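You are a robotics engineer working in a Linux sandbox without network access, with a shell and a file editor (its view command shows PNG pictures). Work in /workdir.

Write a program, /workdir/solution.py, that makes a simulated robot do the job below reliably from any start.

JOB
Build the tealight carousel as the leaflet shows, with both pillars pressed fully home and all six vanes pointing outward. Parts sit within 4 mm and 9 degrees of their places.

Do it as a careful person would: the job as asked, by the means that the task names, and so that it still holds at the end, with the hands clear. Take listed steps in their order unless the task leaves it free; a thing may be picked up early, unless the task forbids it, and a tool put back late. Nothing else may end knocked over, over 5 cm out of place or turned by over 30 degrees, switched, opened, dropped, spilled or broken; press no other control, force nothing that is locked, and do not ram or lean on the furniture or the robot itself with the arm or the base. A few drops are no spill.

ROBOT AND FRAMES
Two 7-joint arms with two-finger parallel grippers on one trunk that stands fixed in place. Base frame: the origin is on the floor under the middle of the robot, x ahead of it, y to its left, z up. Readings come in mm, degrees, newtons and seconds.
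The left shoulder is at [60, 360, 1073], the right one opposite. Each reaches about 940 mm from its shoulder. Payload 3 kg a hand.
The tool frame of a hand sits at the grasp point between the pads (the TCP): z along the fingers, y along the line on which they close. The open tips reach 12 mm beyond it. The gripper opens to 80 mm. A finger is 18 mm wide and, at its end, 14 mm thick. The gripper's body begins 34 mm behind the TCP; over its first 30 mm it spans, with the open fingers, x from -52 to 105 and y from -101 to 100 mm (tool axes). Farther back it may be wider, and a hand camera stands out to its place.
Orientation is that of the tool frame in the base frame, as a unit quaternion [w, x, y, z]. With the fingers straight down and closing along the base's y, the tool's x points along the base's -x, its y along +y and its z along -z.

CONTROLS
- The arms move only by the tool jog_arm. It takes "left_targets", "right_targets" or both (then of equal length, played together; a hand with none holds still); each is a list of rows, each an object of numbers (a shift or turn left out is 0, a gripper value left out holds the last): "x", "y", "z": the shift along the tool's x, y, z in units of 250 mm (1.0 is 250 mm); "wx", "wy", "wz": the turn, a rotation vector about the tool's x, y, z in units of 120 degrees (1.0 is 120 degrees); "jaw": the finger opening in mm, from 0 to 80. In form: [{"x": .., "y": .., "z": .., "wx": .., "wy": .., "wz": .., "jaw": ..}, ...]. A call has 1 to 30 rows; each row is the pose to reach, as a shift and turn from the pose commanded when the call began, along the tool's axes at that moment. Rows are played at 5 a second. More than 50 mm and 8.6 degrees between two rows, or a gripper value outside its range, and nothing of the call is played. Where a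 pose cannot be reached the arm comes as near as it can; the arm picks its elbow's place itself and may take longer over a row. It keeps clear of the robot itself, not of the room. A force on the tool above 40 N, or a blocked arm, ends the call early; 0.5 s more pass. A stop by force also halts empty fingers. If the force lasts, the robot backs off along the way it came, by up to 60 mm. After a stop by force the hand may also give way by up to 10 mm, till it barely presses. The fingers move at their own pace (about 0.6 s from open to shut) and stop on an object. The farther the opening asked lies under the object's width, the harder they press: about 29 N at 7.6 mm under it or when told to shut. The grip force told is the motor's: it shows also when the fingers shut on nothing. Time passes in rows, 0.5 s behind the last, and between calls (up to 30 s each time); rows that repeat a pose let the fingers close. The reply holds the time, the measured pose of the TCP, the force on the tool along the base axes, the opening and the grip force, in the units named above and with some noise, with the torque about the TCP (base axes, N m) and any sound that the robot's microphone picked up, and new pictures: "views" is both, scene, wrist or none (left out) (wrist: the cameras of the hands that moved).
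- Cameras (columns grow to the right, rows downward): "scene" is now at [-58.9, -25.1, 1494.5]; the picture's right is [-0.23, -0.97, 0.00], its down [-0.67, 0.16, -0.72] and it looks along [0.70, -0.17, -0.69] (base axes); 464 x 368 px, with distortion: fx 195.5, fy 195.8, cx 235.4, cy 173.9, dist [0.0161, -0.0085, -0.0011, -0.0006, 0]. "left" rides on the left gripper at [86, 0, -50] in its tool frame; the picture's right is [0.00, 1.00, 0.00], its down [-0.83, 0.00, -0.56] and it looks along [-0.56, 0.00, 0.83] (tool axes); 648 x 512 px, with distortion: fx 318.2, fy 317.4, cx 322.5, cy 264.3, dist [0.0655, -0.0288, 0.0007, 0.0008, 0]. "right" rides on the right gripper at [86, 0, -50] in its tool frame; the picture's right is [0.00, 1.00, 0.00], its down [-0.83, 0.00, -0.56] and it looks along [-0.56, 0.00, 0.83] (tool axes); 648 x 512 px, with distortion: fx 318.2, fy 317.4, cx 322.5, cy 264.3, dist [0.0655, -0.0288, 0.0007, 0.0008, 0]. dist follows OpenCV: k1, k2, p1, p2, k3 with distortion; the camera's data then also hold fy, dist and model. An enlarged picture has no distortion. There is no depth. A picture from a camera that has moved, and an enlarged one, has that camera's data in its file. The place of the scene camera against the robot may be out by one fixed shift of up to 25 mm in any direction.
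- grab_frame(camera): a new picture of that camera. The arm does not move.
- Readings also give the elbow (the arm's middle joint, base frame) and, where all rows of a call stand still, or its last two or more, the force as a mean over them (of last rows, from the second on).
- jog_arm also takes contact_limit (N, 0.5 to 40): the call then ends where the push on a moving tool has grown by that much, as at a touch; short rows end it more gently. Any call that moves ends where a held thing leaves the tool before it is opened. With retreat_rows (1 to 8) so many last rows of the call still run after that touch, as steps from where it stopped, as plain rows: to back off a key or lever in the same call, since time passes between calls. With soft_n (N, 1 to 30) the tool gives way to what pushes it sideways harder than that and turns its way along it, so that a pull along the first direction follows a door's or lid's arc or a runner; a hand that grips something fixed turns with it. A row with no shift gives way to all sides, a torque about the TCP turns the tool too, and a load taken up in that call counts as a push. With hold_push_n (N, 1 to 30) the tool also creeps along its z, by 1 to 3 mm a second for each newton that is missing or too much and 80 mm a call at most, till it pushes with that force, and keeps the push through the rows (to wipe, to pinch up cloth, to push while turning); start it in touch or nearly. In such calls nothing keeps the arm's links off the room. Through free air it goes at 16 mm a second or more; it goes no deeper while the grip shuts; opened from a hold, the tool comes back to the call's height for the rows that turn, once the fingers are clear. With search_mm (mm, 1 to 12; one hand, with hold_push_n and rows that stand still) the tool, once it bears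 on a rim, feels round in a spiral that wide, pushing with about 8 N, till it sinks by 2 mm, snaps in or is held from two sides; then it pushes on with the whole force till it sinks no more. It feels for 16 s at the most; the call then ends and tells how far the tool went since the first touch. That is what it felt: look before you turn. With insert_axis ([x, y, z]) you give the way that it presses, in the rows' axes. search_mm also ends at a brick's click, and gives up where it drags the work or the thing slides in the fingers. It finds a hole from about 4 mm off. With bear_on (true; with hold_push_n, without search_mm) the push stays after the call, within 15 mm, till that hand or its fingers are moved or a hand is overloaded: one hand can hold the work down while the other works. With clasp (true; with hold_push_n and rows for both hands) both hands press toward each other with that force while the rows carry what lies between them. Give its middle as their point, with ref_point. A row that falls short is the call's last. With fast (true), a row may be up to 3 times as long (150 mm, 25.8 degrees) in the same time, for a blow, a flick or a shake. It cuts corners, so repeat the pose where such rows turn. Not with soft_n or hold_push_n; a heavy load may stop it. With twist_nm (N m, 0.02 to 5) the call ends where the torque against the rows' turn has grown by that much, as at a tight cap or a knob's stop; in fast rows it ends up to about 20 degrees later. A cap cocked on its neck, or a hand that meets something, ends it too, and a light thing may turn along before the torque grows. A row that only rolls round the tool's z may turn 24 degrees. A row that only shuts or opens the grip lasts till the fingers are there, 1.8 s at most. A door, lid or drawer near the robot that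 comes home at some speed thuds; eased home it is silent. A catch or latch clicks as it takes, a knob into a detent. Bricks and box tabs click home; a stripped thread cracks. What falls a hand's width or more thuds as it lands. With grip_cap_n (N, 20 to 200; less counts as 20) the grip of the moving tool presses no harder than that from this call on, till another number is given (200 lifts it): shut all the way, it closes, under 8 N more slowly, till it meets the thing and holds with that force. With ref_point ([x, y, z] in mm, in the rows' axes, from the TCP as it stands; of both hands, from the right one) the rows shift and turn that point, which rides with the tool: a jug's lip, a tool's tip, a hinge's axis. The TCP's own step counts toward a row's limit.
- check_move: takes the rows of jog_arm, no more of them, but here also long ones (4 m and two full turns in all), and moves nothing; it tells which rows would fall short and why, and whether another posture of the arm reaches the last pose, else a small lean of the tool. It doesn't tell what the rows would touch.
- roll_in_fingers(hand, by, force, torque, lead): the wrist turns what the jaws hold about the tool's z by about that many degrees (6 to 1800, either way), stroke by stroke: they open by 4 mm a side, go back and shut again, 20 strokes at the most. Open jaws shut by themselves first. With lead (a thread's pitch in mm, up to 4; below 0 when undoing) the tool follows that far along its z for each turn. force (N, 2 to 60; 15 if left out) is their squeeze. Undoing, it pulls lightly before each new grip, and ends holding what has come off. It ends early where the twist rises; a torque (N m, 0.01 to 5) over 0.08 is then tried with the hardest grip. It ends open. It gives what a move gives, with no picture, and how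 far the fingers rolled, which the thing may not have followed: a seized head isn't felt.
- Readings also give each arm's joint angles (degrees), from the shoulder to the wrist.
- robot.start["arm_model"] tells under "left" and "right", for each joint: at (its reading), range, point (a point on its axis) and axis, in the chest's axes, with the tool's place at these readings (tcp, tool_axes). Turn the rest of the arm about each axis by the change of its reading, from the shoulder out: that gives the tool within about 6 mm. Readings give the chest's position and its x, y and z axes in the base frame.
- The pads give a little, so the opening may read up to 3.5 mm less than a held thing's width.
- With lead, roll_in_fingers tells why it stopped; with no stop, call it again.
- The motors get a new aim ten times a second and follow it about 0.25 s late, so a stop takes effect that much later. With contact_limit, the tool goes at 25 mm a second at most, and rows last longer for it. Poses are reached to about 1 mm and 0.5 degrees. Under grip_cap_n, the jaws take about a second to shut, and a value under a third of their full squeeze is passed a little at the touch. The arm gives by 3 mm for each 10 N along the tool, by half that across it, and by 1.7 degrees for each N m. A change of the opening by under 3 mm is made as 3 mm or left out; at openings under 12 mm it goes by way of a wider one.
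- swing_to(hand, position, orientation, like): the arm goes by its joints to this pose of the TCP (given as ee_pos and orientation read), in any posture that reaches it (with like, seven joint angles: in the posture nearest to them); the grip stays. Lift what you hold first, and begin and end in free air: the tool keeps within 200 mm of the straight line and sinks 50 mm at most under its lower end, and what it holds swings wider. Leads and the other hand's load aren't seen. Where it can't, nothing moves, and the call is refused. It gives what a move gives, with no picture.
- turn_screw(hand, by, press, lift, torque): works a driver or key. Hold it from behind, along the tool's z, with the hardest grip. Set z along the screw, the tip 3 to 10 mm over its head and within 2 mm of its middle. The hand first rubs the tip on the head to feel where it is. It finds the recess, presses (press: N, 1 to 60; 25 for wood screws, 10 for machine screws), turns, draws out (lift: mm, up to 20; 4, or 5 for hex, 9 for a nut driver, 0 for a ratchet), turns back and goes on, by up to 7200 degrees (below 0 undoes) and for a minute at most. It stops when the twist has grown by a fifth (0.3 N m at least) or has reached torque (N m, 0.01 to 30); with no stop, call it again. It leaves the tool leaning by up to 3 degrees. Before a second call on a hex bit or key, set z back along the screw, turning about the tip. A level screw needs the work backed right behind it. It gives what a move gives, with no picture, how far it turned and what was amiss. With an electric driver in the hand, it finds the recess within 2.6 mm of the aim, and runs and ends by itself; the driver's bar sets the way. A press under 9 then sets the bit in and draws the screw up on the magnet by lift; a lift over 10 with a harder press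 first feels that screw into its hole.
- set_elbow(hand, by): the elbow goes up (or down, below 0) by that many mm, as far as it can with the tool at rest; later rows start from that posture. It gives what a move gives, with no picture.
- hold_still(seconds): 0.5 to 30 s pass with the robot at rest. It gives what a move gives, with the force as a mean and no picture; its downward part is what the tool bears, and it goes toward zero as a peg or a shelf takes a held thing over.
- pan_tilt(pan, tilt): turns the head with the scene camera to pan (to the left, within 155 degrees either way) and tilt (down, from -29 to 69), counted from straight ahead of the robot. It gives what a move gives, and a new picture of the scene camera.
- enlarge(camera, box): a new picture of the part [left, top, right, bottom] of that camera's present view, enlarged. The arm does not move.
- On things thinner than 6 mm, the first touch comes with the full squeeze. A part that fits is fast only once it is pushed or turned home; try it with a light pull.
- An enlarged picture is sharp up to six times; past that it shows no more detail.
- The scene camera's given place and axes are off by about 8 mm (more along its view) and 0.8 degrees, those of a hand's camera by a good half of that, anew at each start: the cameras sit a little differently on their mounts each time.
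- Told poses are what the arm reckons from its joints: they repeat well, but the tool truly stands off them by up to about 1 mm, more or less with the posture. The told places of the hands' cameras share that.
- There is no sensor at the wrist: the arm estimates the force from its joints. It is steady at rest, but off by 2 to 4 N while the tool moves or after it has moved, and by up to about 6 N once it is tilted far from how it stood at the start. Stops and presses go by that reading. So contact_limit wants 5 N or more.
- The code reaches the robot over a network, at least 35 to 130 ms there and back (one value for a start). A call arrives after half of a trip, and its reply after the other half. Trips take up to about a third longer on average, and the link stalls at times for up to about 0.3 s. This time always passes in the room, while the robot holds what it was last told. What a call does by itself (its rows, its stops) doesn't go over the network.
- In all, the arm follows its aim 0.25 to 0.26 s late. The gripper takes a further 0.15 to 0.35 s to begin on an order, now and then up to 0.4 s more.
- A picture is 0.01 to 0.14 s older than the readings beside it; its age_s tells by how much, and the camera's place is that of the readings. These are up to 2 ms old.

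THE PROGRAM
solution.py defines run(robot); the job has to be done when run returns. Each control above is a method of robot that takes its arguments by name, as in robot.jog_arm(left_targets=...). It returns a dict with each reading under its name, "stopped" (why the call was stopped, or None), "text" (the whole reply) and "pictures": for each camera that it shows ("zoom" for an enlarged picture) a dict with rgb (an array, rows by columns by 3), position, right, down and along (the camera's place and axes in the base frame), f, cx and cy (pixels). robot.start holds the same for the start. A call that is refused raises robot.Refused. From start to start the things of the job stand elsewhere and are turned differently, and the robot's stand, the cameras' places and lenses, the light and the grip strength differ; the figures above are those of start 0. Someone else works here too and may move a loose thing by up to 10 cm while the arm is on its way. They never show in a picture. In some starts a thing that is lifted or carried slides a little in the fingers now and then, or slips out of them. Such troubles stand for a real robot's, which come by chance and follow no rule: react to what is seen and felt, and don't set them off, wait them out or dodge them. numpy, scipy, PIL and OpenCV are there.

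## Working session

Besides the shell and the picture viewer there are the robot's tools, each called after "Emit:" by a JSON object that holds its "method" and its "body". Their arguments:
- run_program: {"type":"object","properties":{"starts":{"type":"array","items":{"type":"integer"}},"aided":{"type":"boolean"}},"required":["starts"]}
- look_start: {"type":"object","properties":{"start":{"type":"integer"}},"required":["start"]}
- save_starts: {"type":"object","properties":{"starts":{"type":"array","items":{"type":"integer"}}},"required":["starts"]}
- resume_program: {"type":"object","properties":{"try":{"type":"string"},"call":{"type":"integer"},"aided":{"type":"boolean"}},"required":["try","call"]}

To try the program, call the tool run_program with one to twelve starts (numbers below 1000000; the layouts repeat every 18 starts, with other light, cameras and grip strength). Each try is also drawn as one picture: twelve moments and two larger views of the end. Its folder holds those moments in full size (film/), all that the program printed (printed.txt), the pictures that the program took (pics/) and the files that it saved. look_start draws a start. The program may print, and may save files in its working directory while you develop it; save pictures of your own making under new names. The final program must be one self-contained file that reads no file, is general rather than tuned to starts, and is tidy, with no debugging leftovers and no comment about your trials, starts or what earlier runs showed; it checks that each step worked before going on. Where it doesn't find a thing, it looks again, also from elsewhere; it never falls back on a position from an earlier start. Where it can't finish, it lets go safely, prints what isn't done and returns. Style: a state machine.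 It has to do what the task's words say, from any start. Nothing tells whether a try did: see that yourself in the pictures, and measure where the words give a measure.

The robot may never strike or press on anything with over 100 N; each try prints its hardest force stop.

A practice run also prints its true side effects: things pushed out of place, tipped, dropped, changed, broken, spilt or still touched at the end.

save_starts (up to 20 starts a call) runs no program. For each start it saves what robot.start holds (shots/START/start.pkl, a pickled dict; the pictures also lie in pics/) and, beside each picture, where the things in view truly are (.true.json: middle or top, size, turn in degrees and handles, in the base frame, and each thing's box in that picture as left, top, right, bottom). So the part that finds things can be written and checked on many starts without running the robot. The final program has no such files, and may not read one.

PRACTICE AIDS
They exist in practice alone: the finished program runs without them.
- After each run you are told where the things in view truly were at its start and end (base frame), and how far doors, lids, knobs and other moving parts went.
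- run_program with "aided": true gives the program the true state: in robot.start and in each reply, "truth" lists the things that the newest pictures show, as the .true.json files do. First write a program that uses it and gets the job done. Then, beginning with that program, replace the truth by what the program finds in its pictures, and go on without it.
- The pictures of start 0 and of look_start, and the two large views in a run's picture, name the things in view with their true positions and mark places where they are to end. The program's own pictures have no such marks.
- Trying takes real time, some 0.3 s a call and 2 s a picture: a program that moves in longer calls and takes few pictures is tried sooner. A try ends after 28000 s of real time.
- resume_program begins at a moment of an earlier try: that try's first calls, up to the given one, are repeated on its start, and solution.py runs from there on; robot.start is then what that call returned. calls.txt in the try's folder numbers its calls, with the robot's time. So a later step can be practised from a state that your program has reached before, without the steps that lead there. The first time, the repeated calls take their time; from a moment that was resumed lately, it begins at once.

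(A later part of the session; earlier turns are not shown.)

View /workdir/dev/mont.png

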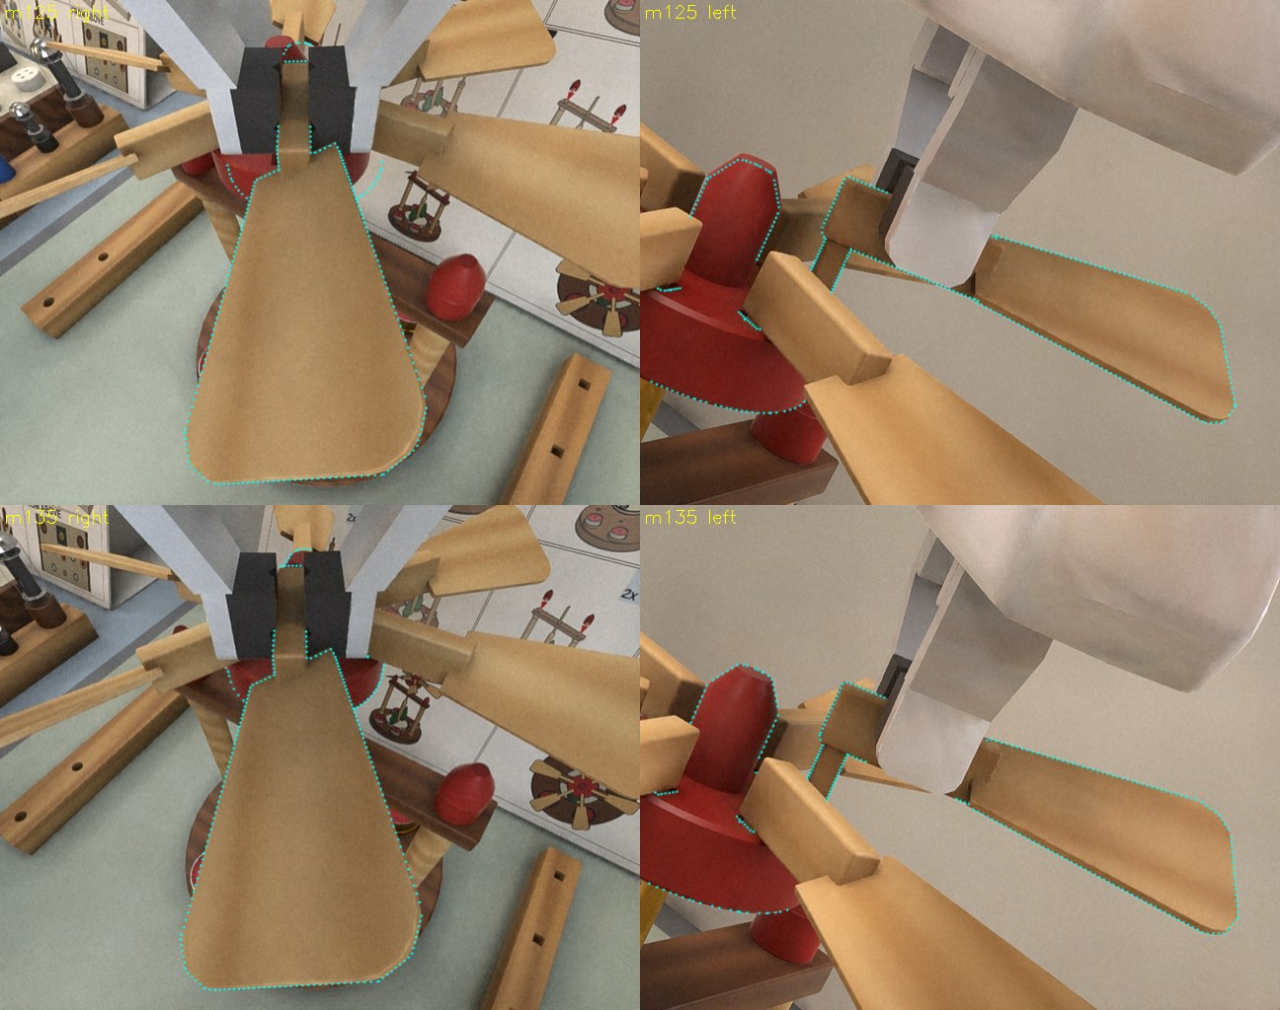

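```bash
cd /workdir && ls && wc -l src/*.py && cat src/h_stock.py
```

```text
build.py
dev
log.txt
pics
runs
shots
solution.py
src
start0
surv
tab.py
   219 src/a_geometry.py
   241 src/b_parts.py
   218 src/c_vision.py
   192 src/d_search.py
   104 src/e_arm.py
   300 src/f_cell.py
   458 src/g_planner.py
   289 src/h_stock.py
   395 src/i_machine.py
  2416 total
# ---------------------------------------------------------------------------------------------------------------------
# The leaflet: which part goes where, in its order
# ---------------------------------------------------------------------------------------------------------------------

RING_DEPTH, PIN_DEPTH, TRUNK_DEPTH, SPINDLE_DEPTH = 4.5, 20.7, 6.0, 15.7
PIN_HEIGHT = PILLAR.corners[:, 2].max() - PILLAR_HEIGHT
KIT = {BASE: 1, PILLAR: 2, TURNTABLE: 1, HUB: 1, TEALIGHT: 4, FINIAL: 2, VANE: 6, BEAM: 1, TREE: 2}


class Seat:
    """The place of a part on the part in the parent seat. The depth is how far the two slide into each other."""

    def __init__(self, shape, parent=None, place=HERE, depth=0.0):
        self.shape, self.parent, self.place, self.depth = shape, parent, place, depth
        self.guides, self.gates, self.children = [parent], [depth], []
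        self.part, self.pressed = None, False
        if parent:
            parent.children.append(self)

    @property
    def done(self):
        return self.part is not None and (self.pressed or self.shape is not PILLAR)

    def fill(self, part):
        if self.part:
            self.part.seat = None
        self.part, self.pressed = part, self.pressed and part is self.part
        if part:
            part.seat = self

    def pose(self, height=0.0):
        """The pose of its part at that height over home."""
        return self.parent.part.pose @ self.place @ shift(height * Z)

    def sights(self):
        """The points that have to be in view while the part goes in."""
        rim = circle(22, 6, corners=8) if self.shape is TEALIGHT else circle(8, 4, corners=4)
        return carry(self.pose(self.depth), [(0, 0, 2), (0, 0, 25), *rim])

    def misfit(self, pose):
        """How far aside, how high and how askew a part at this pose is."""
        spins = GRASPS[self.shape].spins
        steps = step_between(self.pose() @ spins, pose)
        step = steps[length(steps[:, 3:]).argmin()]
        return length(step[:2]), step[2], length(step[3:5] if spins is ALL_ROUND else step[3:])

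    def holds(self, part):
        """Whether the part sits in it. One that has been seen to do so from close by gets the benefit of the doubt."""
        aside, height, askew = np.divide(self.misfit(part.pose), 1.8 if part is self.part else 1)
        return aside < 2.5 and askew < 7 and -4 < height < (self.depth if self.shape is PILLAR else 2.5)

    @property
    def drop(self):
        """How high over home its part may be let go."""
        return {PILLAR: self.depth / 2, TEALIGHT: self.depth - 1.5}.get(self.shape, 1.5)


class BeamSeat(Seat):
    """The beam first passes the spindle's tip, wherever that leans, and then the pins of the pillars."""

    def __init__(self, base, turntable, pillars):
        place = shift((BASE_TOP + PILLAR_HEIGHT) * Z)
        super().__init__(BEAM, base, place, SPINDLE_TOP - PIN_DEPTH - PILLAR_HEIGHT)
        self.guides, self.gates = [turntable, *pillars], [self.depth, PIN_HEIGHT]

    def pose(self, height=0.0):
        turntable, *pillars = (seat.part for seat in self.guides)
        pins = np.array([carry(pillar.pose, (PILLAR_HEIGHT + PIN_HEIGHT) * Z)[0] for pillar in pillars])
        along = unit((pins[1] - pins[0]) * (1, 1, 0))
        pose = frame(along, np.cross(Z, along), Z, pins.mean(0) + (height - PIN_HEIGHT) * Z)
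        if height > self.depth - 15:
            pose[:2, 3] = carry(turntable.pose, SPINDLE_TOP * Z)[0, :2]
        return pose

    def sights(self):
        pins = carry(self.pose(), [(x, 0, z) for x in (-PILLAR_X, 0, PILLAR_X) for z in (4, PIN_HEIGHT + 2)])
        return np.vstack([pins, super().sights()])


class HubSeat(Seat):
    """The hub rides on the spindle's tip, but how it is turned counts against the base."""

    def pose(self, height=0.0):
        pose = super().pose(height)
        return pose @ about(Z, heading(inverse(pose) @ self.parent.parent.part.pose))


def leaflet():
    base = Seat(BASE)
    tealights = [Seat(TEALIGHT, base, shift((*ring, BASE_TOP + RING_HEIGHT - RING_DEPTH)), RING_DEPTH) for ring in RINGS]
    turntable = Seat(TURNTABLE, base, shift((BASE_TOP - PIN_DEPTH) * Z) @ about(Z, 90.0), PIN_DEPTH)
    trees = [Seat(TREE, turntable, shift((x, 0, DISC_TOP - TRUNK_DEPTH)), TRUNK_DEPTH) for x in (-TREE_X, TREE_X)]
    pillars = [Seat(PILLAR, base, shift((x, 0, BASE_TOP)), -PILLAR.corners[:, 2].min()) for x in (-PILLAR_X, PILLAR_X)]
    beam = BeamSeat(base, turntable, pillars)
    finials = [Seat(FINIAL, pillar, shift((PILLAR_HEIGHT + BEAM_TOP) * Z), PIN_HEIGHT - BEAM_TOP) for pillar in pillars]
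    hub = HubSeat(HUB, turntable, shift((SPINDLE_TOP - SPINDLE_DEPTH) * Z), SPINDLE_DEPTH)
    vanes = [Seat(VANE, hub, place, -VANE.corners[:, 2].min()) for place in VANE_SEATS]
    return [base, *tealights, turntable, *trees, *pillars, beam, *finials, hub, *vanes]


# ---------------------------------------------------------------------------------------------------------------------
# Taking stock: where everything is
# ---------------------------------------------------------------------------------------------------------------------

USUAL_TOP = 740.0
IN_REACH = np.array([(530, -660), (980, 200.0)])
SURE, SEEN = 0.8, 0.53

# How far a thing may be from where it is thought to be.
RESTING, LET_GO = (3, 3, 0.8, 2, 2, 6), (1.5, 1.5, 1.5, 4, 4, 4)
IN_FINGERS = (1.5, 0.4, 1.5, 0.7, 6, 0.7)
BUILT_IN = {BASE: (1.5, 1.5, 0.4, 0.1, 0.1, 1), TURNTABLE: (1, 1, 0.5, 1, 1, 5), PILLAR: (1, 1, 0.5, 0.4, 0.4, 0.01),
            HUB: (1.5, 1.5, 0.8, 2, 2, 5)}

# Hand, place of the tool, its turn and its lean: first counted from the robot, then from the racks.
FIRST_LOOKS = [("left", (640, 180, 1050), 0, 0), ("right", (630, -160, 1050), 0, 0),
               ("right", (630, -380, 1050), 0, 0), ("left", (640, 0, 1050), 0, 0)]
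CLOSER_LOOKS = [("left", (5, 155, 310), 180, 15), ("left", (-35, 125, 310), -90, 0), ("right", (-15, -435, 300), 0, 0),
                ("right", (-35, -355, 310), -88, 0), ("right", (-25, -205, 310), 88, 0)]


class Stock:
    """Keeps the cell's knowledge of the bench in step with the pictures."""

    def __init__(self, cell, seats):
        self.cell, self.seats, self.surveys = cell, seats, 0

    def survey(self):
        """Looks over the whole bench, from other places each time, and accounts for all parts."""
        cell = self.cell
        views = self.overlook(FIRST_LOOKS, np.zeros(3))
        calibrated = bool(cell.fixtures)
        if not calibrated:
            for hand in cell.hands:
                self.learn_camera(hand, [view for view in views if view.hand == hand.name])
            self.find_bench(views)
        views += self.overlook(CLOSER_LOOKS, origin(cell.fixtures[0].pose))
        self.surveys += 1
        if calibrated:
            self.reconcile(views)
        self.confirm(views)
        self.assign(views)
        for shape in KIT:
            while self.is_missing(shape) and any(self.find(shape, views) for _ in range(3)):
                if not calibrated and shape in (BASE, PILLAR, HUB):
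                    self.calibrate(views)
        if not calibrated:
            self.calibrate(views)
        self.assign(views)

    def overlook(self, looks, anchor):
        cell, views = self.cell, []
        for name, place, yaw, lean in looks:
            hand = getattr(cell, name)
            jitter = RANDOM.uniform(-1, 1, 6) * (30, 30, 0, 0, 0, 25) * min(self.surveys, 1)
            tool = nudged(shift(anchor + place) @ about(Y, -lean) @ about(Z, yaw) @ DOWNWARD, jitter)
            posture = cell.clear_posture(hand, tool)
            if posture is not None and cell.try_travel(hand, posture):
                view = cell.look(hand)
                view.blockers += [Body(holder.load.shape, holder.load.pose) for holder in cell.hands if holder.load]
                view.pads = Body(OPEN_PADS, hand.tool)
                views.append(view)
        return views

    @staticmethod
    def learn_camera(hand, views):
        """Finds the camera's colour cast from the mat, and roughly its true place from the hand's own pads."""
        spots = np.column_stack([RANDOM.uniform((570, -500), (900, 50), (3000, 2)), np.full(3000, USUAL_TOP)])
        pixels = [view.project(spots)[0] for view in views]
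        tones = chroma(np.concatenate([sample(view.rgb, at[None])[0, view.shows(at)] for view, at in zip(views, pixels)]))
        hand.cast = np.median(tones[tones.sum(1) < np.percentile(tones.sum(1), 20) + 0.12], axis=0)
        for view in views:
            view.cast = hand.cast
        offsets = np.array(list(itertools.product((-6, 0, 6), repeat=3)))
        hand.mount_error = hand.mount_error @ camera_error([view.pads for view in views], views, [], offsets)

    def register(self, hand, *parts):
        """Finds the hand's sag by a look at the parts, or else at what has been built."""
        parts = parts or [seat.part for seat in self.seats if seat.part and seat.shape not in (TREE, VANE)]
        view = self.cell.look(hand, np.vstack([around(part.centre, part.shape.radius + 8) for part in parts]))
        offsets = np.array(list(itertools.product((-6, 0, 6), (-6, 0, 6), (0,))))
        error = camera_error(parts, [view], self.cell.scene(), offsets)
        hand.reckon(hand.told, hand.camera @ error @ inverse(hand.camera) @ hand.sag)

    def find_bench(self, views):
        found = search(RACKS, views, [], IN_REACH, shift(USUAL_TOP * Z))
        if found.score < SURE - 0.2:
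            self.surveys += 1
            raise Mishap("the racks are not in sight")
        self.cell.fixtures = [Body(shape, found.pose) for shape in (RACKS, BENCH, SURROUNDINGS)]
        self.calibrate(views)

    def calibrate(self, views):
        """Fits the cameras' places on the hands together with all that has been found."""
        cell, racks = self.cell, self.cell.fixtures[0]
        evidence = [Evidence(view, RACKS, cell.parts) for view in views]
        racks.pose = max((on_edges(RACKS, racks.pose @ shift(x * X), views, evidence, cell.parts, (3, 3, 2, 0.1, 0.1, 1))
                          for x in (-8, 0, 8)), key=lambda find: find.score).pose
        loose = {body: (5, 5, 4, 0.1, 0.1, 3) if body.shape in (RACKS, BASE) else (4, 4, 3, 2, 2, 5)
                 for body in [racks] + cell.parts} | {view.pads: FIXED for view in views}
        errors = fit(loose, views, cell.scene(), (6.0, 3.0, 2.0, 1.2), mounts=True)[1]
        for hand in cell.hands:
            hand.mount_error = hand.mount_error @ errors[hand.name]
        for view in views:
            view.pose = view.pose @ errors[view.hand]
        cell.top = np.percentile([carry(body.pose, body.shape.corners)[:, 2].min() for body in [racks] + cell.parts], 35)
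        for body in cell.fixtures:
            body.pose = shift((*origin(racks.pose)[:2], cell.top))

    def reconcile(self, views):
        """Shifts the views till they agree on where the things are, for the arms sag differently in each posture."""
        bodies = [Body(body.shape, body.pose) for body in self.cell.at_rest()]
        loose = {body: (3, 3, 2, 1, 1, 3) for body in bodies if body.shape.pieces}
        fit(loose, views, bodies, (4.0, 2.0, 1.0), {view.hand: 1.5 for view in views})
        for view in views:
            view.pose = view.fitted

    def find(self, shape, views):
        """Adds the likeliest further part of this shape, if the views leave little doubt of it."""
        cell = self.cell
        area = origin(cell.fixtures[0].pose)[:2] + np.array([(-260, -620), (185, 200)])
        found = search(shape, views, cell.at_rest(), area, cell.fixtures[0].pose)
        if found.score > SURE:
            cell.parts.append(Body(shape, found.pose))
        return found.score > SURE

    def confirm(self, views):
        """Fits the parts where they were last seen, and forgets those that are no longer there."""
        cell = self.cell
        built = [seat.part for seat in self.seats if seat.part]
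        for part in built + [part for part in cell.parts if part not in built and part.grip is None]:
            if part.shape is BASE and not self.is_there(part, views):
                part.move_to(search(BASE, views, cell.at_rest(*built), IN_REACH, cell.fixtures[0].pose).pose)
            if part.seat and part.shape in (BASE, TURNTABLE, HUB):
                self.align(part, views)
            if not self.is_there(part, views):
                cell.parts.remove(part)

    def is_there(self, part, views):
        """Whether the views show the part's outline. If so, it is fitted to that."""
        before = part.pose
        seen = fit({part: BUILT_IN.get(part.shape, RESTING) if part.seat else RESTING}, views, self.cell.at_rest(),
                   (4.0, 2.0, 1.0))[0][part] > SEEN
        if not seen:
            part.move_to(before)
        return seen

    def align(self, part, views):
        """Finds how a round part is turned: by what is built on it, or else by its holes."""
        riders = [rider for rider in part.riders if rider.shape in (TEALIGHT, TREE, VANE)]
        if riders:
            evidence = [Evidence(view, riders[0].shape, self.cell.at_rest(*riders)) for view in views]
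            yaws = np.arange(-180, 180.0)
            poses = part.pose @ about(Z, yaws)
            scores = np.mean([rating(rider.shape, poses @ inverse(part.pose) @ rider.pose, evidence, 4.0)
                              for rider in riders], 0)
            part.move_to(poses[(scores - 0.03 * (yaws != 0) - np.abs(yaws) / 1800).argmax()])
        else:
            part.move_to(spun(part.shape, part.pose, views))

    def assign(self, views):
        """Tells from the parts' poses which seats are filled, and looks in the open ones for parts that are missing."""
        cell = self.cell
        for seat in self.seats:
            parts = [part for part in cell.at_rest() if part.shape is seat.shape]
            if seat.parent:
                ready = all(guide.part for guide in seat.guides)
                parts = [part for part in parts if ready and seat.holds(part)]
                if ready and not parts and self.is_missing(seat.shape):
                    part = Body(seat.shape, seat.pose())
                    parts = [part] if self.is_there(part, views) and seat.holds(part) else []
                    cell.parts += parts
            seat.fill(parts[0] if parts else None)

    def is_missing(self, shape):
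        return sum(part.shape is shape for part in self.cell.parts) < KIT[shape]

    def measure(self, loose, hands, points, reach=3.0):
        """Fits the loose parts to close-ups of the points, as the first of the hands reckons. Returns their support."""
        cell = self.cell
        views = [cell.look(hand, points) for hand in hands]
        drift = {hand.name: 1.2 for hand in hands[1:]} | {hands[0].name: 0.05}
        for part in loose:
            catch_up(part, loose[part], views, cell.scene(), drift)
        support = fit(loose, views, cell.scene(), np.geomspace(reach, 0.6, 3), drift)[0]
        for hand in cell.hands:
            if hand.load in loose:
                hand.take(hand.load)
        return support
```

```bash
cd /workdir && cat src/i_machine.py
```

```text
# ---------------------------------------------------------------------------------------------------------------------
# The state machine
# ---------------------------------------------------------------------------------------------------------------------

HOVER, NEAR = 25.0, 4.0
TOUCH, PRESS, DRAG_PUSH = 8.0, 30.0, 5.0
MOST_TWIST = 30.0
MOST_PICKS, MOST_MISHAPS = 10, 25
# Where an insertion is tried in turn: along and across the sight of the camera that looks on from the side.
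TRIALS = [(0, 0), (0, 0), (2, 0), (-2, 0), (0, 2), (0, -2), (4, 0), (-4, 0), (0, 4), (0, -4)]
# Where the parts that spin freely are taken to turn them: height and width.
SPIN_GRIPS = {TURNTABLE: (SPINDLE_TOP - 6, 5.6), HUB: (HUB_TOP + 27.5, 16.0)}


class Builder:
    """Each state is a method that does one step, checks it and returns the next state."""

    def __init__(self, robot):
        self.cell = Cell(robot)
        self.seats = leaflet()
        self.stock, self.planner = Stock(self.cell, self.seats), Planner(self.cell)
        self.seat = self.hand = self.plan = self.outlook = None
        self.picks, self.spins, self.mishaps, self.inspected = {}, {}, 0, False

    def run(self):
        state = self.survey
        while state:
            try:
                state = state()
            except Exception as mishap:
                print(f"While in state '{state.__name__}': {mishap}.")
                self.mishaps += 1
                state = self.recover if self.mishaps < MOST_MISHAPS else self.finish

    # States

    def survey(self):
        self.stock.survey()
        if not self.seats[0].part:
            raise Mishap("the base is not in sight")
        self.inspected = True
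        return self.survey if any(map(self.stock.is_missing, KIT)) and self.stock.surveys % 3 else self.choose

    def choose(self):
        """Settles on the next step of the leaflet."""
        cell = self.cell
        seat = self.seat = self.next_seat()
        if seat and not seat.part:
            self.outlook = self.planner.outlook(seat.shape, seat.pose(), seat.depth + HOVER)
        for hand in cell.hands:
            if hand.load:
                self.hand = hand
                return self.route
        if seat is None:
            return self.survey if not self.inspected else self.spin if self.spin_needed() else self.finish
        if seat.part:
            return self.press
        if self.spin_needed():
            return self.spin
        self.picks[seat] = self.picks.get(seat, 0) + 1
        if self.picks[seat] > MOST_PICKS:
            return self.finish
        parts = [part for part in cell.parts if part.shape is seat.shape and not part.seat]
        if not parts:
            raise Mishap(f"no {seat.shape.name} is in sight")
        goals = [other.pose() for other in self.seats if other.shape is seat.shape and not other.part]
        self.plan = self.planner.next_pick(parts, goals, self.outlook[0])
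        for pick in map(self.planner.clearing, cell.lying_on(self.plan.part)):
            if pick.cost < BLOCKED:
                self.plan = pick
                return self.approach
        if self.plan.cost > min(costs.min() for costs in self.outlook[0].values()) + AWKWARD:
            drag = self.planner.drag(self.plan.part, self.outlook[0])
            if drag.cost < min(self.plan.cost, BLOCKED):
                self.plan = drag
                return self.drag
        if self.plan.cost >= BLOCKED:
            raise Mishap(f"there is no way to get at a {seat.shape.name}")
        return self.approach

    def approach(self):
        """Brings the open hand before the part, and looks whether that lies as it was thought to."""
        cell, pick = self.cell, self.plan
        hand, part, expected = pick.hand, pick.part, pick.part.pose @ pick.approach
        cell.set_jaws(hand, pick.opening + PLAY)
        self.go_near(hand, backed(expected), pick.posture)
        self.look_at(hand, part)
        self.hand, self.inspected = hand, False
        if length(step_between(expected, part.pose @ pick.approach)) > 6:
            return self.choose
        return self.square_up if pick.skew[2] > MOST_TWIST else self.grasp

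    def square_up(self):
        """Turns a part that lies too much askew for a grasp, by half shutting the fingers around it."""
        cell, pick = self.cell, self.plan
        cell.slide_freely(pick.hand, backed(pick.part.pose @ pick.approach, 2.0), 5.0, contact_limit=TOUCH)
        cell.set_jaws(pick.hand, span(pick.width, pick.skew[0], 5.0))
        self.open_and_leave(pick.hand)
        cell.parts.remove(pick.part)
        return self.survey

    def drag(self):
        """Pulls a flat part out of a corner."""
        cell, (_, touch, pull) = self.cell, self.plan
        hand, part = touch.hand, touch.part
        cell.set_jaws(hand, 0)
        self.go_near(hand, backed(part.pose @ touch.approach), touch.posture)
        self.look_at(hand, part)
        cell.slide_freely(hand, raised(part.pose @ touch.approach, 3.0), 5.0, contact_limit=TOUCH)
        cell.press_down(hand, DRAG_PUSH, np.zeros(3), 8)
        cell.press_down(hand, DRAG_PUSH, pull, 25)
        cell.slide(hand, raised(hand.tool, DRAG_LIFT), 5.0)
        cell.slide(hand, backed(hand.tool, BACK_OFF - DRAG_LIFT))
        cell.parts.remove(part)
        return self.survey

    def grasp(self):
        cell, pick, hand, part = self.cell, self.plan, self.hand, self.plan.part
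        self.planner.failures.append(part.pose @ pick.approach)
        self.close_on(hand, part, pick.approach, pick.width)
        part.pose = hand.tool @ inverse(pick.grip)
        hand.take(part)
        cell.slide_freely(hand, raised(hand.tool), 8.0)
        roll, _, twist = pick.skew
        if not self.sees(hand, part, np.add(IN_FINGERS, (twist / 20, roll / 20, 0, roll / 4, 0, twist / 4))):
            cell.slide(hand, raised(hand.tool, -LIFT), 4.0, contact_limit=TOUCH)
            self.let_go(hand)
            raise Mishap(f"the {part.shape.name} didn't lie in the fingers as it should")
        self.planner.failures.pop()
        return self.route

    def route(self):
        """Chooses for the load between its seat, a stop on the table and the other hand."""
        planner, hand, seat = self.planner, self.hand, self.seat
        shape, other = hand.load.shape, self.cell.other(hand)
        if seat is None or seat.shape is not shape or seat.part:
            options = [(planner.stop(hand, np.zeros(len(shape.usual))), self.put_down)]
        else:
            held, lying = self.outlook
            spins = GRASPS[shape].spins
            needs_spin = (shape in SPIN_GRIPS) * (heading(spins).round() % (360 / max(shape.symmetry, 1)) != 0)
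            options = [(planner.seating(hand, seat.pose() @ spins, 3.0 * needs_spin, seat.depth + HOVER), self.insert)]
            if STOP_COST + lying.min(initial=np.inf) < options[0][0].cost:
                options.append((planner.stop(hand, lying), self.put_down))
            if SWAP_COST + held[other].min() < min(plan.cost for plan, _ in options):
                options.append((planner.swap(hand, held), self.hand_over))
        self.plan, state = min(options, key=lambda option: option[0].cost)
        if self.plan.cost >= BLOCKED:
            raise Mishap(f"there is no way on for the {shape.name}")
        return state

    def put_down(self):
        hand, move, part = self.hand, self.plan, self.hand.load
        self.go_near(hand, raised(move.pose) @ hand.grip, move.posture)
        self.sees(hand, part, IN_FINGERS)
        self.cell.slide(hand, raised(move.pose, -1.5) @ hand.grip, 4.0, contact_limit=TOUCH)
        self.let_go(hand)
        part.pose = move.pose
        return self.choose

    def hand_over(self):
        cell, swap, giver, part = self.cell, self.plan, self.hand, self.hand.load
        taker = cell.other(giver)
        cell.set_jaws(taker, swap.width + PLAY)
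        cell.travel(giver, swap.giver)
        cell.travel(taker, swap.taker)
        self.stock.register(taker, part)
        if not self.sees(taker, part, (2, 2, 2, 2, 6, 2), giver):
            raise Mishap(f"the {part.shape.name} can't be made out between the hands")
        self.close_on(taker, part, swap.grip, swap.width)
        giver.drop()
        taker.take(part)
        self.hand = taker
        self.open_and_leave(giver)
        self.sees(taker, part, IN_FINGERS)
        cell.park(giver)
        return self.route

    def insert(self):
        """Lines the load up over each gate of its seat and lowers it through, feeling for anything in the way."""
        cell, hand, seat, move = self.cell, self.hand, self.seat, self.plan
        spin = inverse(seat.pose()) @ move.pose

        def tool_at(height, offset=(0, 0, 0)):
            return shift(offset) @ seat.pose(height) @ spin @ hand.grip

        def line_up(gate, offset):
            for _ in range(3):
                cell.slide_freely(hand, tool_at(gate + NEAR, offset), 5.0, contact_limit=2 * TOUCH)
                self.measure_seat(hand.load, gate)
                error = step_between(tool_at(gate + NEAR, offset) @ inverse(hand.grip), hand.load.pose)
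                if length(error * (1, 1, 0, 0.4, 0.4, 0.2)) < 0.7:
                    break

        def passes(gate, goal, offset):
            line_up(gate, offset)
            if goal > 0:
                cell.slide(hand, tool_at(gate - 8, offset), 2.0, contact_limit=TOUCH)
            if goal < 0 or seat.misfit(hand.load.pose)[1] < gate - 6:
                cell.slide(hand, tool_at(goal, offset), 2.0, contact_limit=TOUCH * (2 if seat.shape is PILLAR else 1))
            return seat.misfit(hand.load.pose)[1] < max(goal, 0) + seat.drop

        hover = tool_at(seat.depth + HOVER)
        # From straight above, the beam hides its pins from the hand's own camera.
        self.go_near(hand, shift(-50 * X) @ hover @ shift(35 * X) if seat.shape is BEAM else hover, move.posture)
        self.stock.register(hand)
        if seat.shape is BEAM:
            self.stock.measure({guide.part: BUILT_IN[guide.shape] for guide in seat.guides}, [hand], seat.sights())
            cell.slide_freely(hand, tool_at(seat.depth + HOVER), contact_limit=2 * TOUCH)
        self.post_observer(hand, move.posture)
        self.measure_seat(hand.load, seat.depth + HOVER / 2)
        if length(step_between(hand.tool, tool_at(seat.depth + HOVER))) > 18:
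            raise Mishap(f"the {seat.shape.name} or its place has moved")
        sight = unit((origin(seat.pose()) - origin(cell.other(hand).camera)) * (1, 1, 0))
        offsets = np.array(TRIALS) @ (sight, np.cross(Z, sight))
        for gate, goal in zip(seat.gates, [gate + NEAR for gate in seat.gates[1:]] + [-0.8]):
            if not any(passes(gate, goal, offset) for offset in offsets):
                cell.slide(hand, tool_at(seat.depth + HOVER))
                raise Mishap(f"the {seat.shape.name} won't go in")
        return self.release

    def release(self):
        cell, hand, seat, part = self.cell, self.hand, self.seat, self.hand.load
        self.let_go(hand)
        if part.shape is not PILLAR:
            part.pose = raised(part.pose, -seat.misfit(part.pose)[1]) @ about(Y, VANE_DROOP * (part.shape is VANE))
        self.measure_seat(part, 0.0)
        if not seat.holds(part):
            raise Mishap(f"the {seat.shape.name} doesn't sit right")
        seat.fill(part)
        return self.choose

    def press(self):
        """Presses the pillar home with a fingertip on its pin."""
        cell, seat = self.cell, self.seat
        self.picks[seat] = self.picks.get(seat, 0) + 1
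        if self.picks[seat] > MOST_PICKS:
            return self.finish
        pick = self.planner.poke(seat.part, (PILLAR_HEIGHT + PIN_HEIGHT) * Z)
        if pick.cost >= BLOCKED:
            raise Mishap("there is no way to get at the top of the pillar")
        hand = self.hand = pick.hand
        cell.set_jaws(hand, 0)
        self.go_near(hand, backed(seat.part.pose @ pick.approach), pick.posture)
        self.stock.register(hand)
        cell.slide_freely(hand, backed(seat.part.pose @ pick.approach, 3.0), 8.0, contact_limit=TOUCH)
        cell.press_down(hand, PRESS, np.zeros(3), 20)
        seat.part.pose = seat.pose(np.clip(seat.misfit(hand.tool @ inverse(pick.grip))[1], 0, seat.depth))
        cell.slide(hand, backed(hand.tool))
        self.post_observer(hand, hand.posture)
        self.measure_seat(seat.part, 0.0)
        seat.pressed = seat.misfit(seat.part.pose)[1] < 0.8
        self.inspected = False
        return self.choose

    def spin(self):
        """Turns the turntable or the hub on its axis."""
        cell, (seat, degrees) = self.cell, self.spin_needed()
        part, self.spins[seat] = seat.part, self.spins.get(seat, 0) + 1
        degrees, pick = min(((way, self.planner.spin(part, *SPIN_GRIPS[part.shape], way))
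                             for way in {degrees, degrees - 360 * np.sign(degrees) * (abs(degrees) > 120)}),
                            key=lambda option: option[1].cost)
        if pick.cost >= BLOCKED:
            raise Mishap(f"there is no way to turn the {part.shape.name}")
        hand = self.hand = pick.hand
        cell.set_jaws(hand, pick.width + PLAY)
        self.go_near(hand, backed(part.pose @ pick.grip), pick.posture)
        self.stock.register(hand)
        points = around(carry(part.pose, HUB_TOP * Z)[0], 50)
        self.stock.measure({part: BUILT_IN[part.shape]}, [hand], np.vstack([points, origin(part.pose @ pick.grip)]))
        self.close_on(hand, part, pick.grip, pick.width)
        turned = part.pose @ about(Z, np.linspace(0, degrees, int(abs(degrees) / 7) + 3))
        if cell.jog(hand, turned @ inverse(part.pose) @ hand.tool):
            raise Mishap(f"the {part.shape.name} won't turn")
        part.move_to(turned[-1])
        self.open_and_leave(hand)
        self.stock.measure({part: BUILT_IN[part.shape]}, [hand], points)
        self.inspected = False
        return self.choose

    def recover(self):
        """Gets the hands out of whatever they were in the middle of."""
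        cell = self.cell
        for hand in cell.hands:
            if not hand.load and cell.gap(hand) < PLAY / 2 + 2:
                self.open_and_leave(hand)
        for hand in cell.hands * 4:
            if cell.gap(hand) < PLAY / 2:
                cell.slide(hand, raised(hand.tool, 20.0), 5.0, contact_limit=2 * TOUCH)
        for hand in cell.hands:
            if hand.load and not self.sees(hand, hand.load, np.multiply(IN_FINGERS, 2)) and self.finds_stop(hand):
                return self.put_down
        return self.survey

    def finish(self):
        for hand in self.cell.hands:
            try:
                if hand.load and self.finds_stop(hand):
                    self.put_down()
                self.cell.park(hand)
            except Exception as mishap:
                print(f"While clearing the hands: {mishap}.")
        missing = [seat.shape.name for seat in self.seats if not seat.done]
        print("Not in place: " + ", ".join(missing) + "." if missing else "The carousel is built.")

    # What the states share

    def next_seat(self):
        """An open seat of the leaflet's first unfinished step.

        Of the trees' seats it is the nearer one, of the vanes' the one that least overhangs the way to the loose vanes.
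        """
        seats = [seat for seat in self.seats if not seat.done]
        seats = [seat for seat in seats if seat.shape is seats[0].shape]
        spots = [part.centre - 60 * X for part in self.cell.at_rest() if part.shape is VANE and not part.seat]

        def drawback(seat):
            if seat.shape is VANE:
                return sum(np.exp(-length((carry(seat.pose(), 80 * X)[0] - spot)[:2]) / 60) for spot in spots)
            return seat.pose()[0, 3] if seat.shape is TREE else 0

        return min(seats, key=drawback, default=None)

    def spin_needed(self):
        """The seat whose part has to be turned before the next step, and by how much.

        A tree's hole has to face the robot. Before the hub goes on and at the end, the leaflet's picture counts.
        """
        shape = self.seat.shape if self.seat else None
        if shape in (TREE, HUB, None):
            seat = self.seat.parent if shape else self.seats[-1].parent
            degrees = heading(inverse(seat.part.pose) @ seat.pose()) + np.arange(0, 360, 90 if shape is TREE else 360 / seat.shape.symmetry)
            degrees = (degrees + 180) % 360 - 180
            costs = (seat.part.pose @ about(Z, degrees) @ self.seat.place)[:, 0, 3] if shape is TREE else np.abs(degrees)
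            if abs(degrees[costs.argmin()]) > (15 if shape is TREE else 3) and self.spins.get(seat, 0) < 4:
                return seat, degrees[costs.argmin()]
        return None

    def finds_stop(self, hand):
        """Plans to put the hand's load down anywhere on the table, and tells whether that can be done."""
        self.hand, self.plan = hand, self.planner.stop(hand, np.zeros(len(hand.load.shape.usual)))
        return self.plan.cost < BLOCKED

    def go_near(self, hand, tool, posture):
        """Brings the tool to a pose near the one that it has in the posture."""
        self.cell.travel(hand, hand.arm.solve(tool[None], posture[None])[0][0], posture)

    def close_on(self, hand, part, approach, width):
        self.cell.slide_freely(hand, part.pose @ approach, 5.0, contact_limit=TOUCH)
        self.cell.set_jaws(hand, 0)
        if not width - 4.5 < hand.opening < width + 3:
            raise Mishap(f"the {hand.name} fingers stand at {hand.opening:.1f} mm, not on the {part.shape.name}")

    def let_go(self, hand):
        hand.drop()
        self.open_and_leave(hand)

    def open_and_leave(self, hand):
        self.cell.set_jaws(hand, min(hand.opening + PLAY, 80))
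        self.cell.slide(hand, backed(hand.tool), 8.0)

    def look_at(self, hand, part):
        if not self.sees(hand, part, RESTING):
            self.cell.parts.remove(part)
            raise Mishap(f"the {part.shape.name} is not where it was")

    def sees(self, hand, part, slack, *helpers):
        """Measures the part, and tells whether the pictures bear its pose out."""
        support = self.stock.measure({part: slack}, [hand, *helpers], around(part.centre, part.shape.radius + 12))
        return support[part] > SEEN

    def post_observer(self, hand, posture):
        """Brings the other hand's camera to where it sees the seat from the side."""
        seat, observer = self.seat, self.cell.other(hand)
        leaving = hand.arm.solve(backed(hand.arm.forward(posture))[None], posture[None])[0][0]
        vantages = self.planner.vantage(observer, seat.sights(), seat.part, [posture, leaving])
        if not any(self.cell.try_travel(observer, vantage) for vantage in vantages):
            raise Mishap(f"the {observer.name} camera can't get a view")
        self.stock.register(observer)

    def measure_seat(self, part, height):
        """Measures the part against what bears it, with both cameras."""
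        seat, hand = self.seat, self.hand
        loose = {guide.part: BUILT_IN[guide.shape] for guide in seat.guides}
        loose[part], reach = (IN_FINGERS, 3.0) if hand.load else (LET_GO, 5.0)
        points = np.vstack([around(origin(seat.pose(height)), 45), seat.sights(), carry(part.pose, part.shape.corners)])
        support = self.stock.measure(loose, [hand, self.cell.other(hand)], points, reach)
        if support.pop(part) < 0.42:
            raise Mishap(f"the {part.shape.name} is not where it should be")
        if max(support.values()) < 0.42:
            raise Mishap(f"the place for the {part.shape.name} is not where it was")


def run(robot):
    Builder(robot).run()
```

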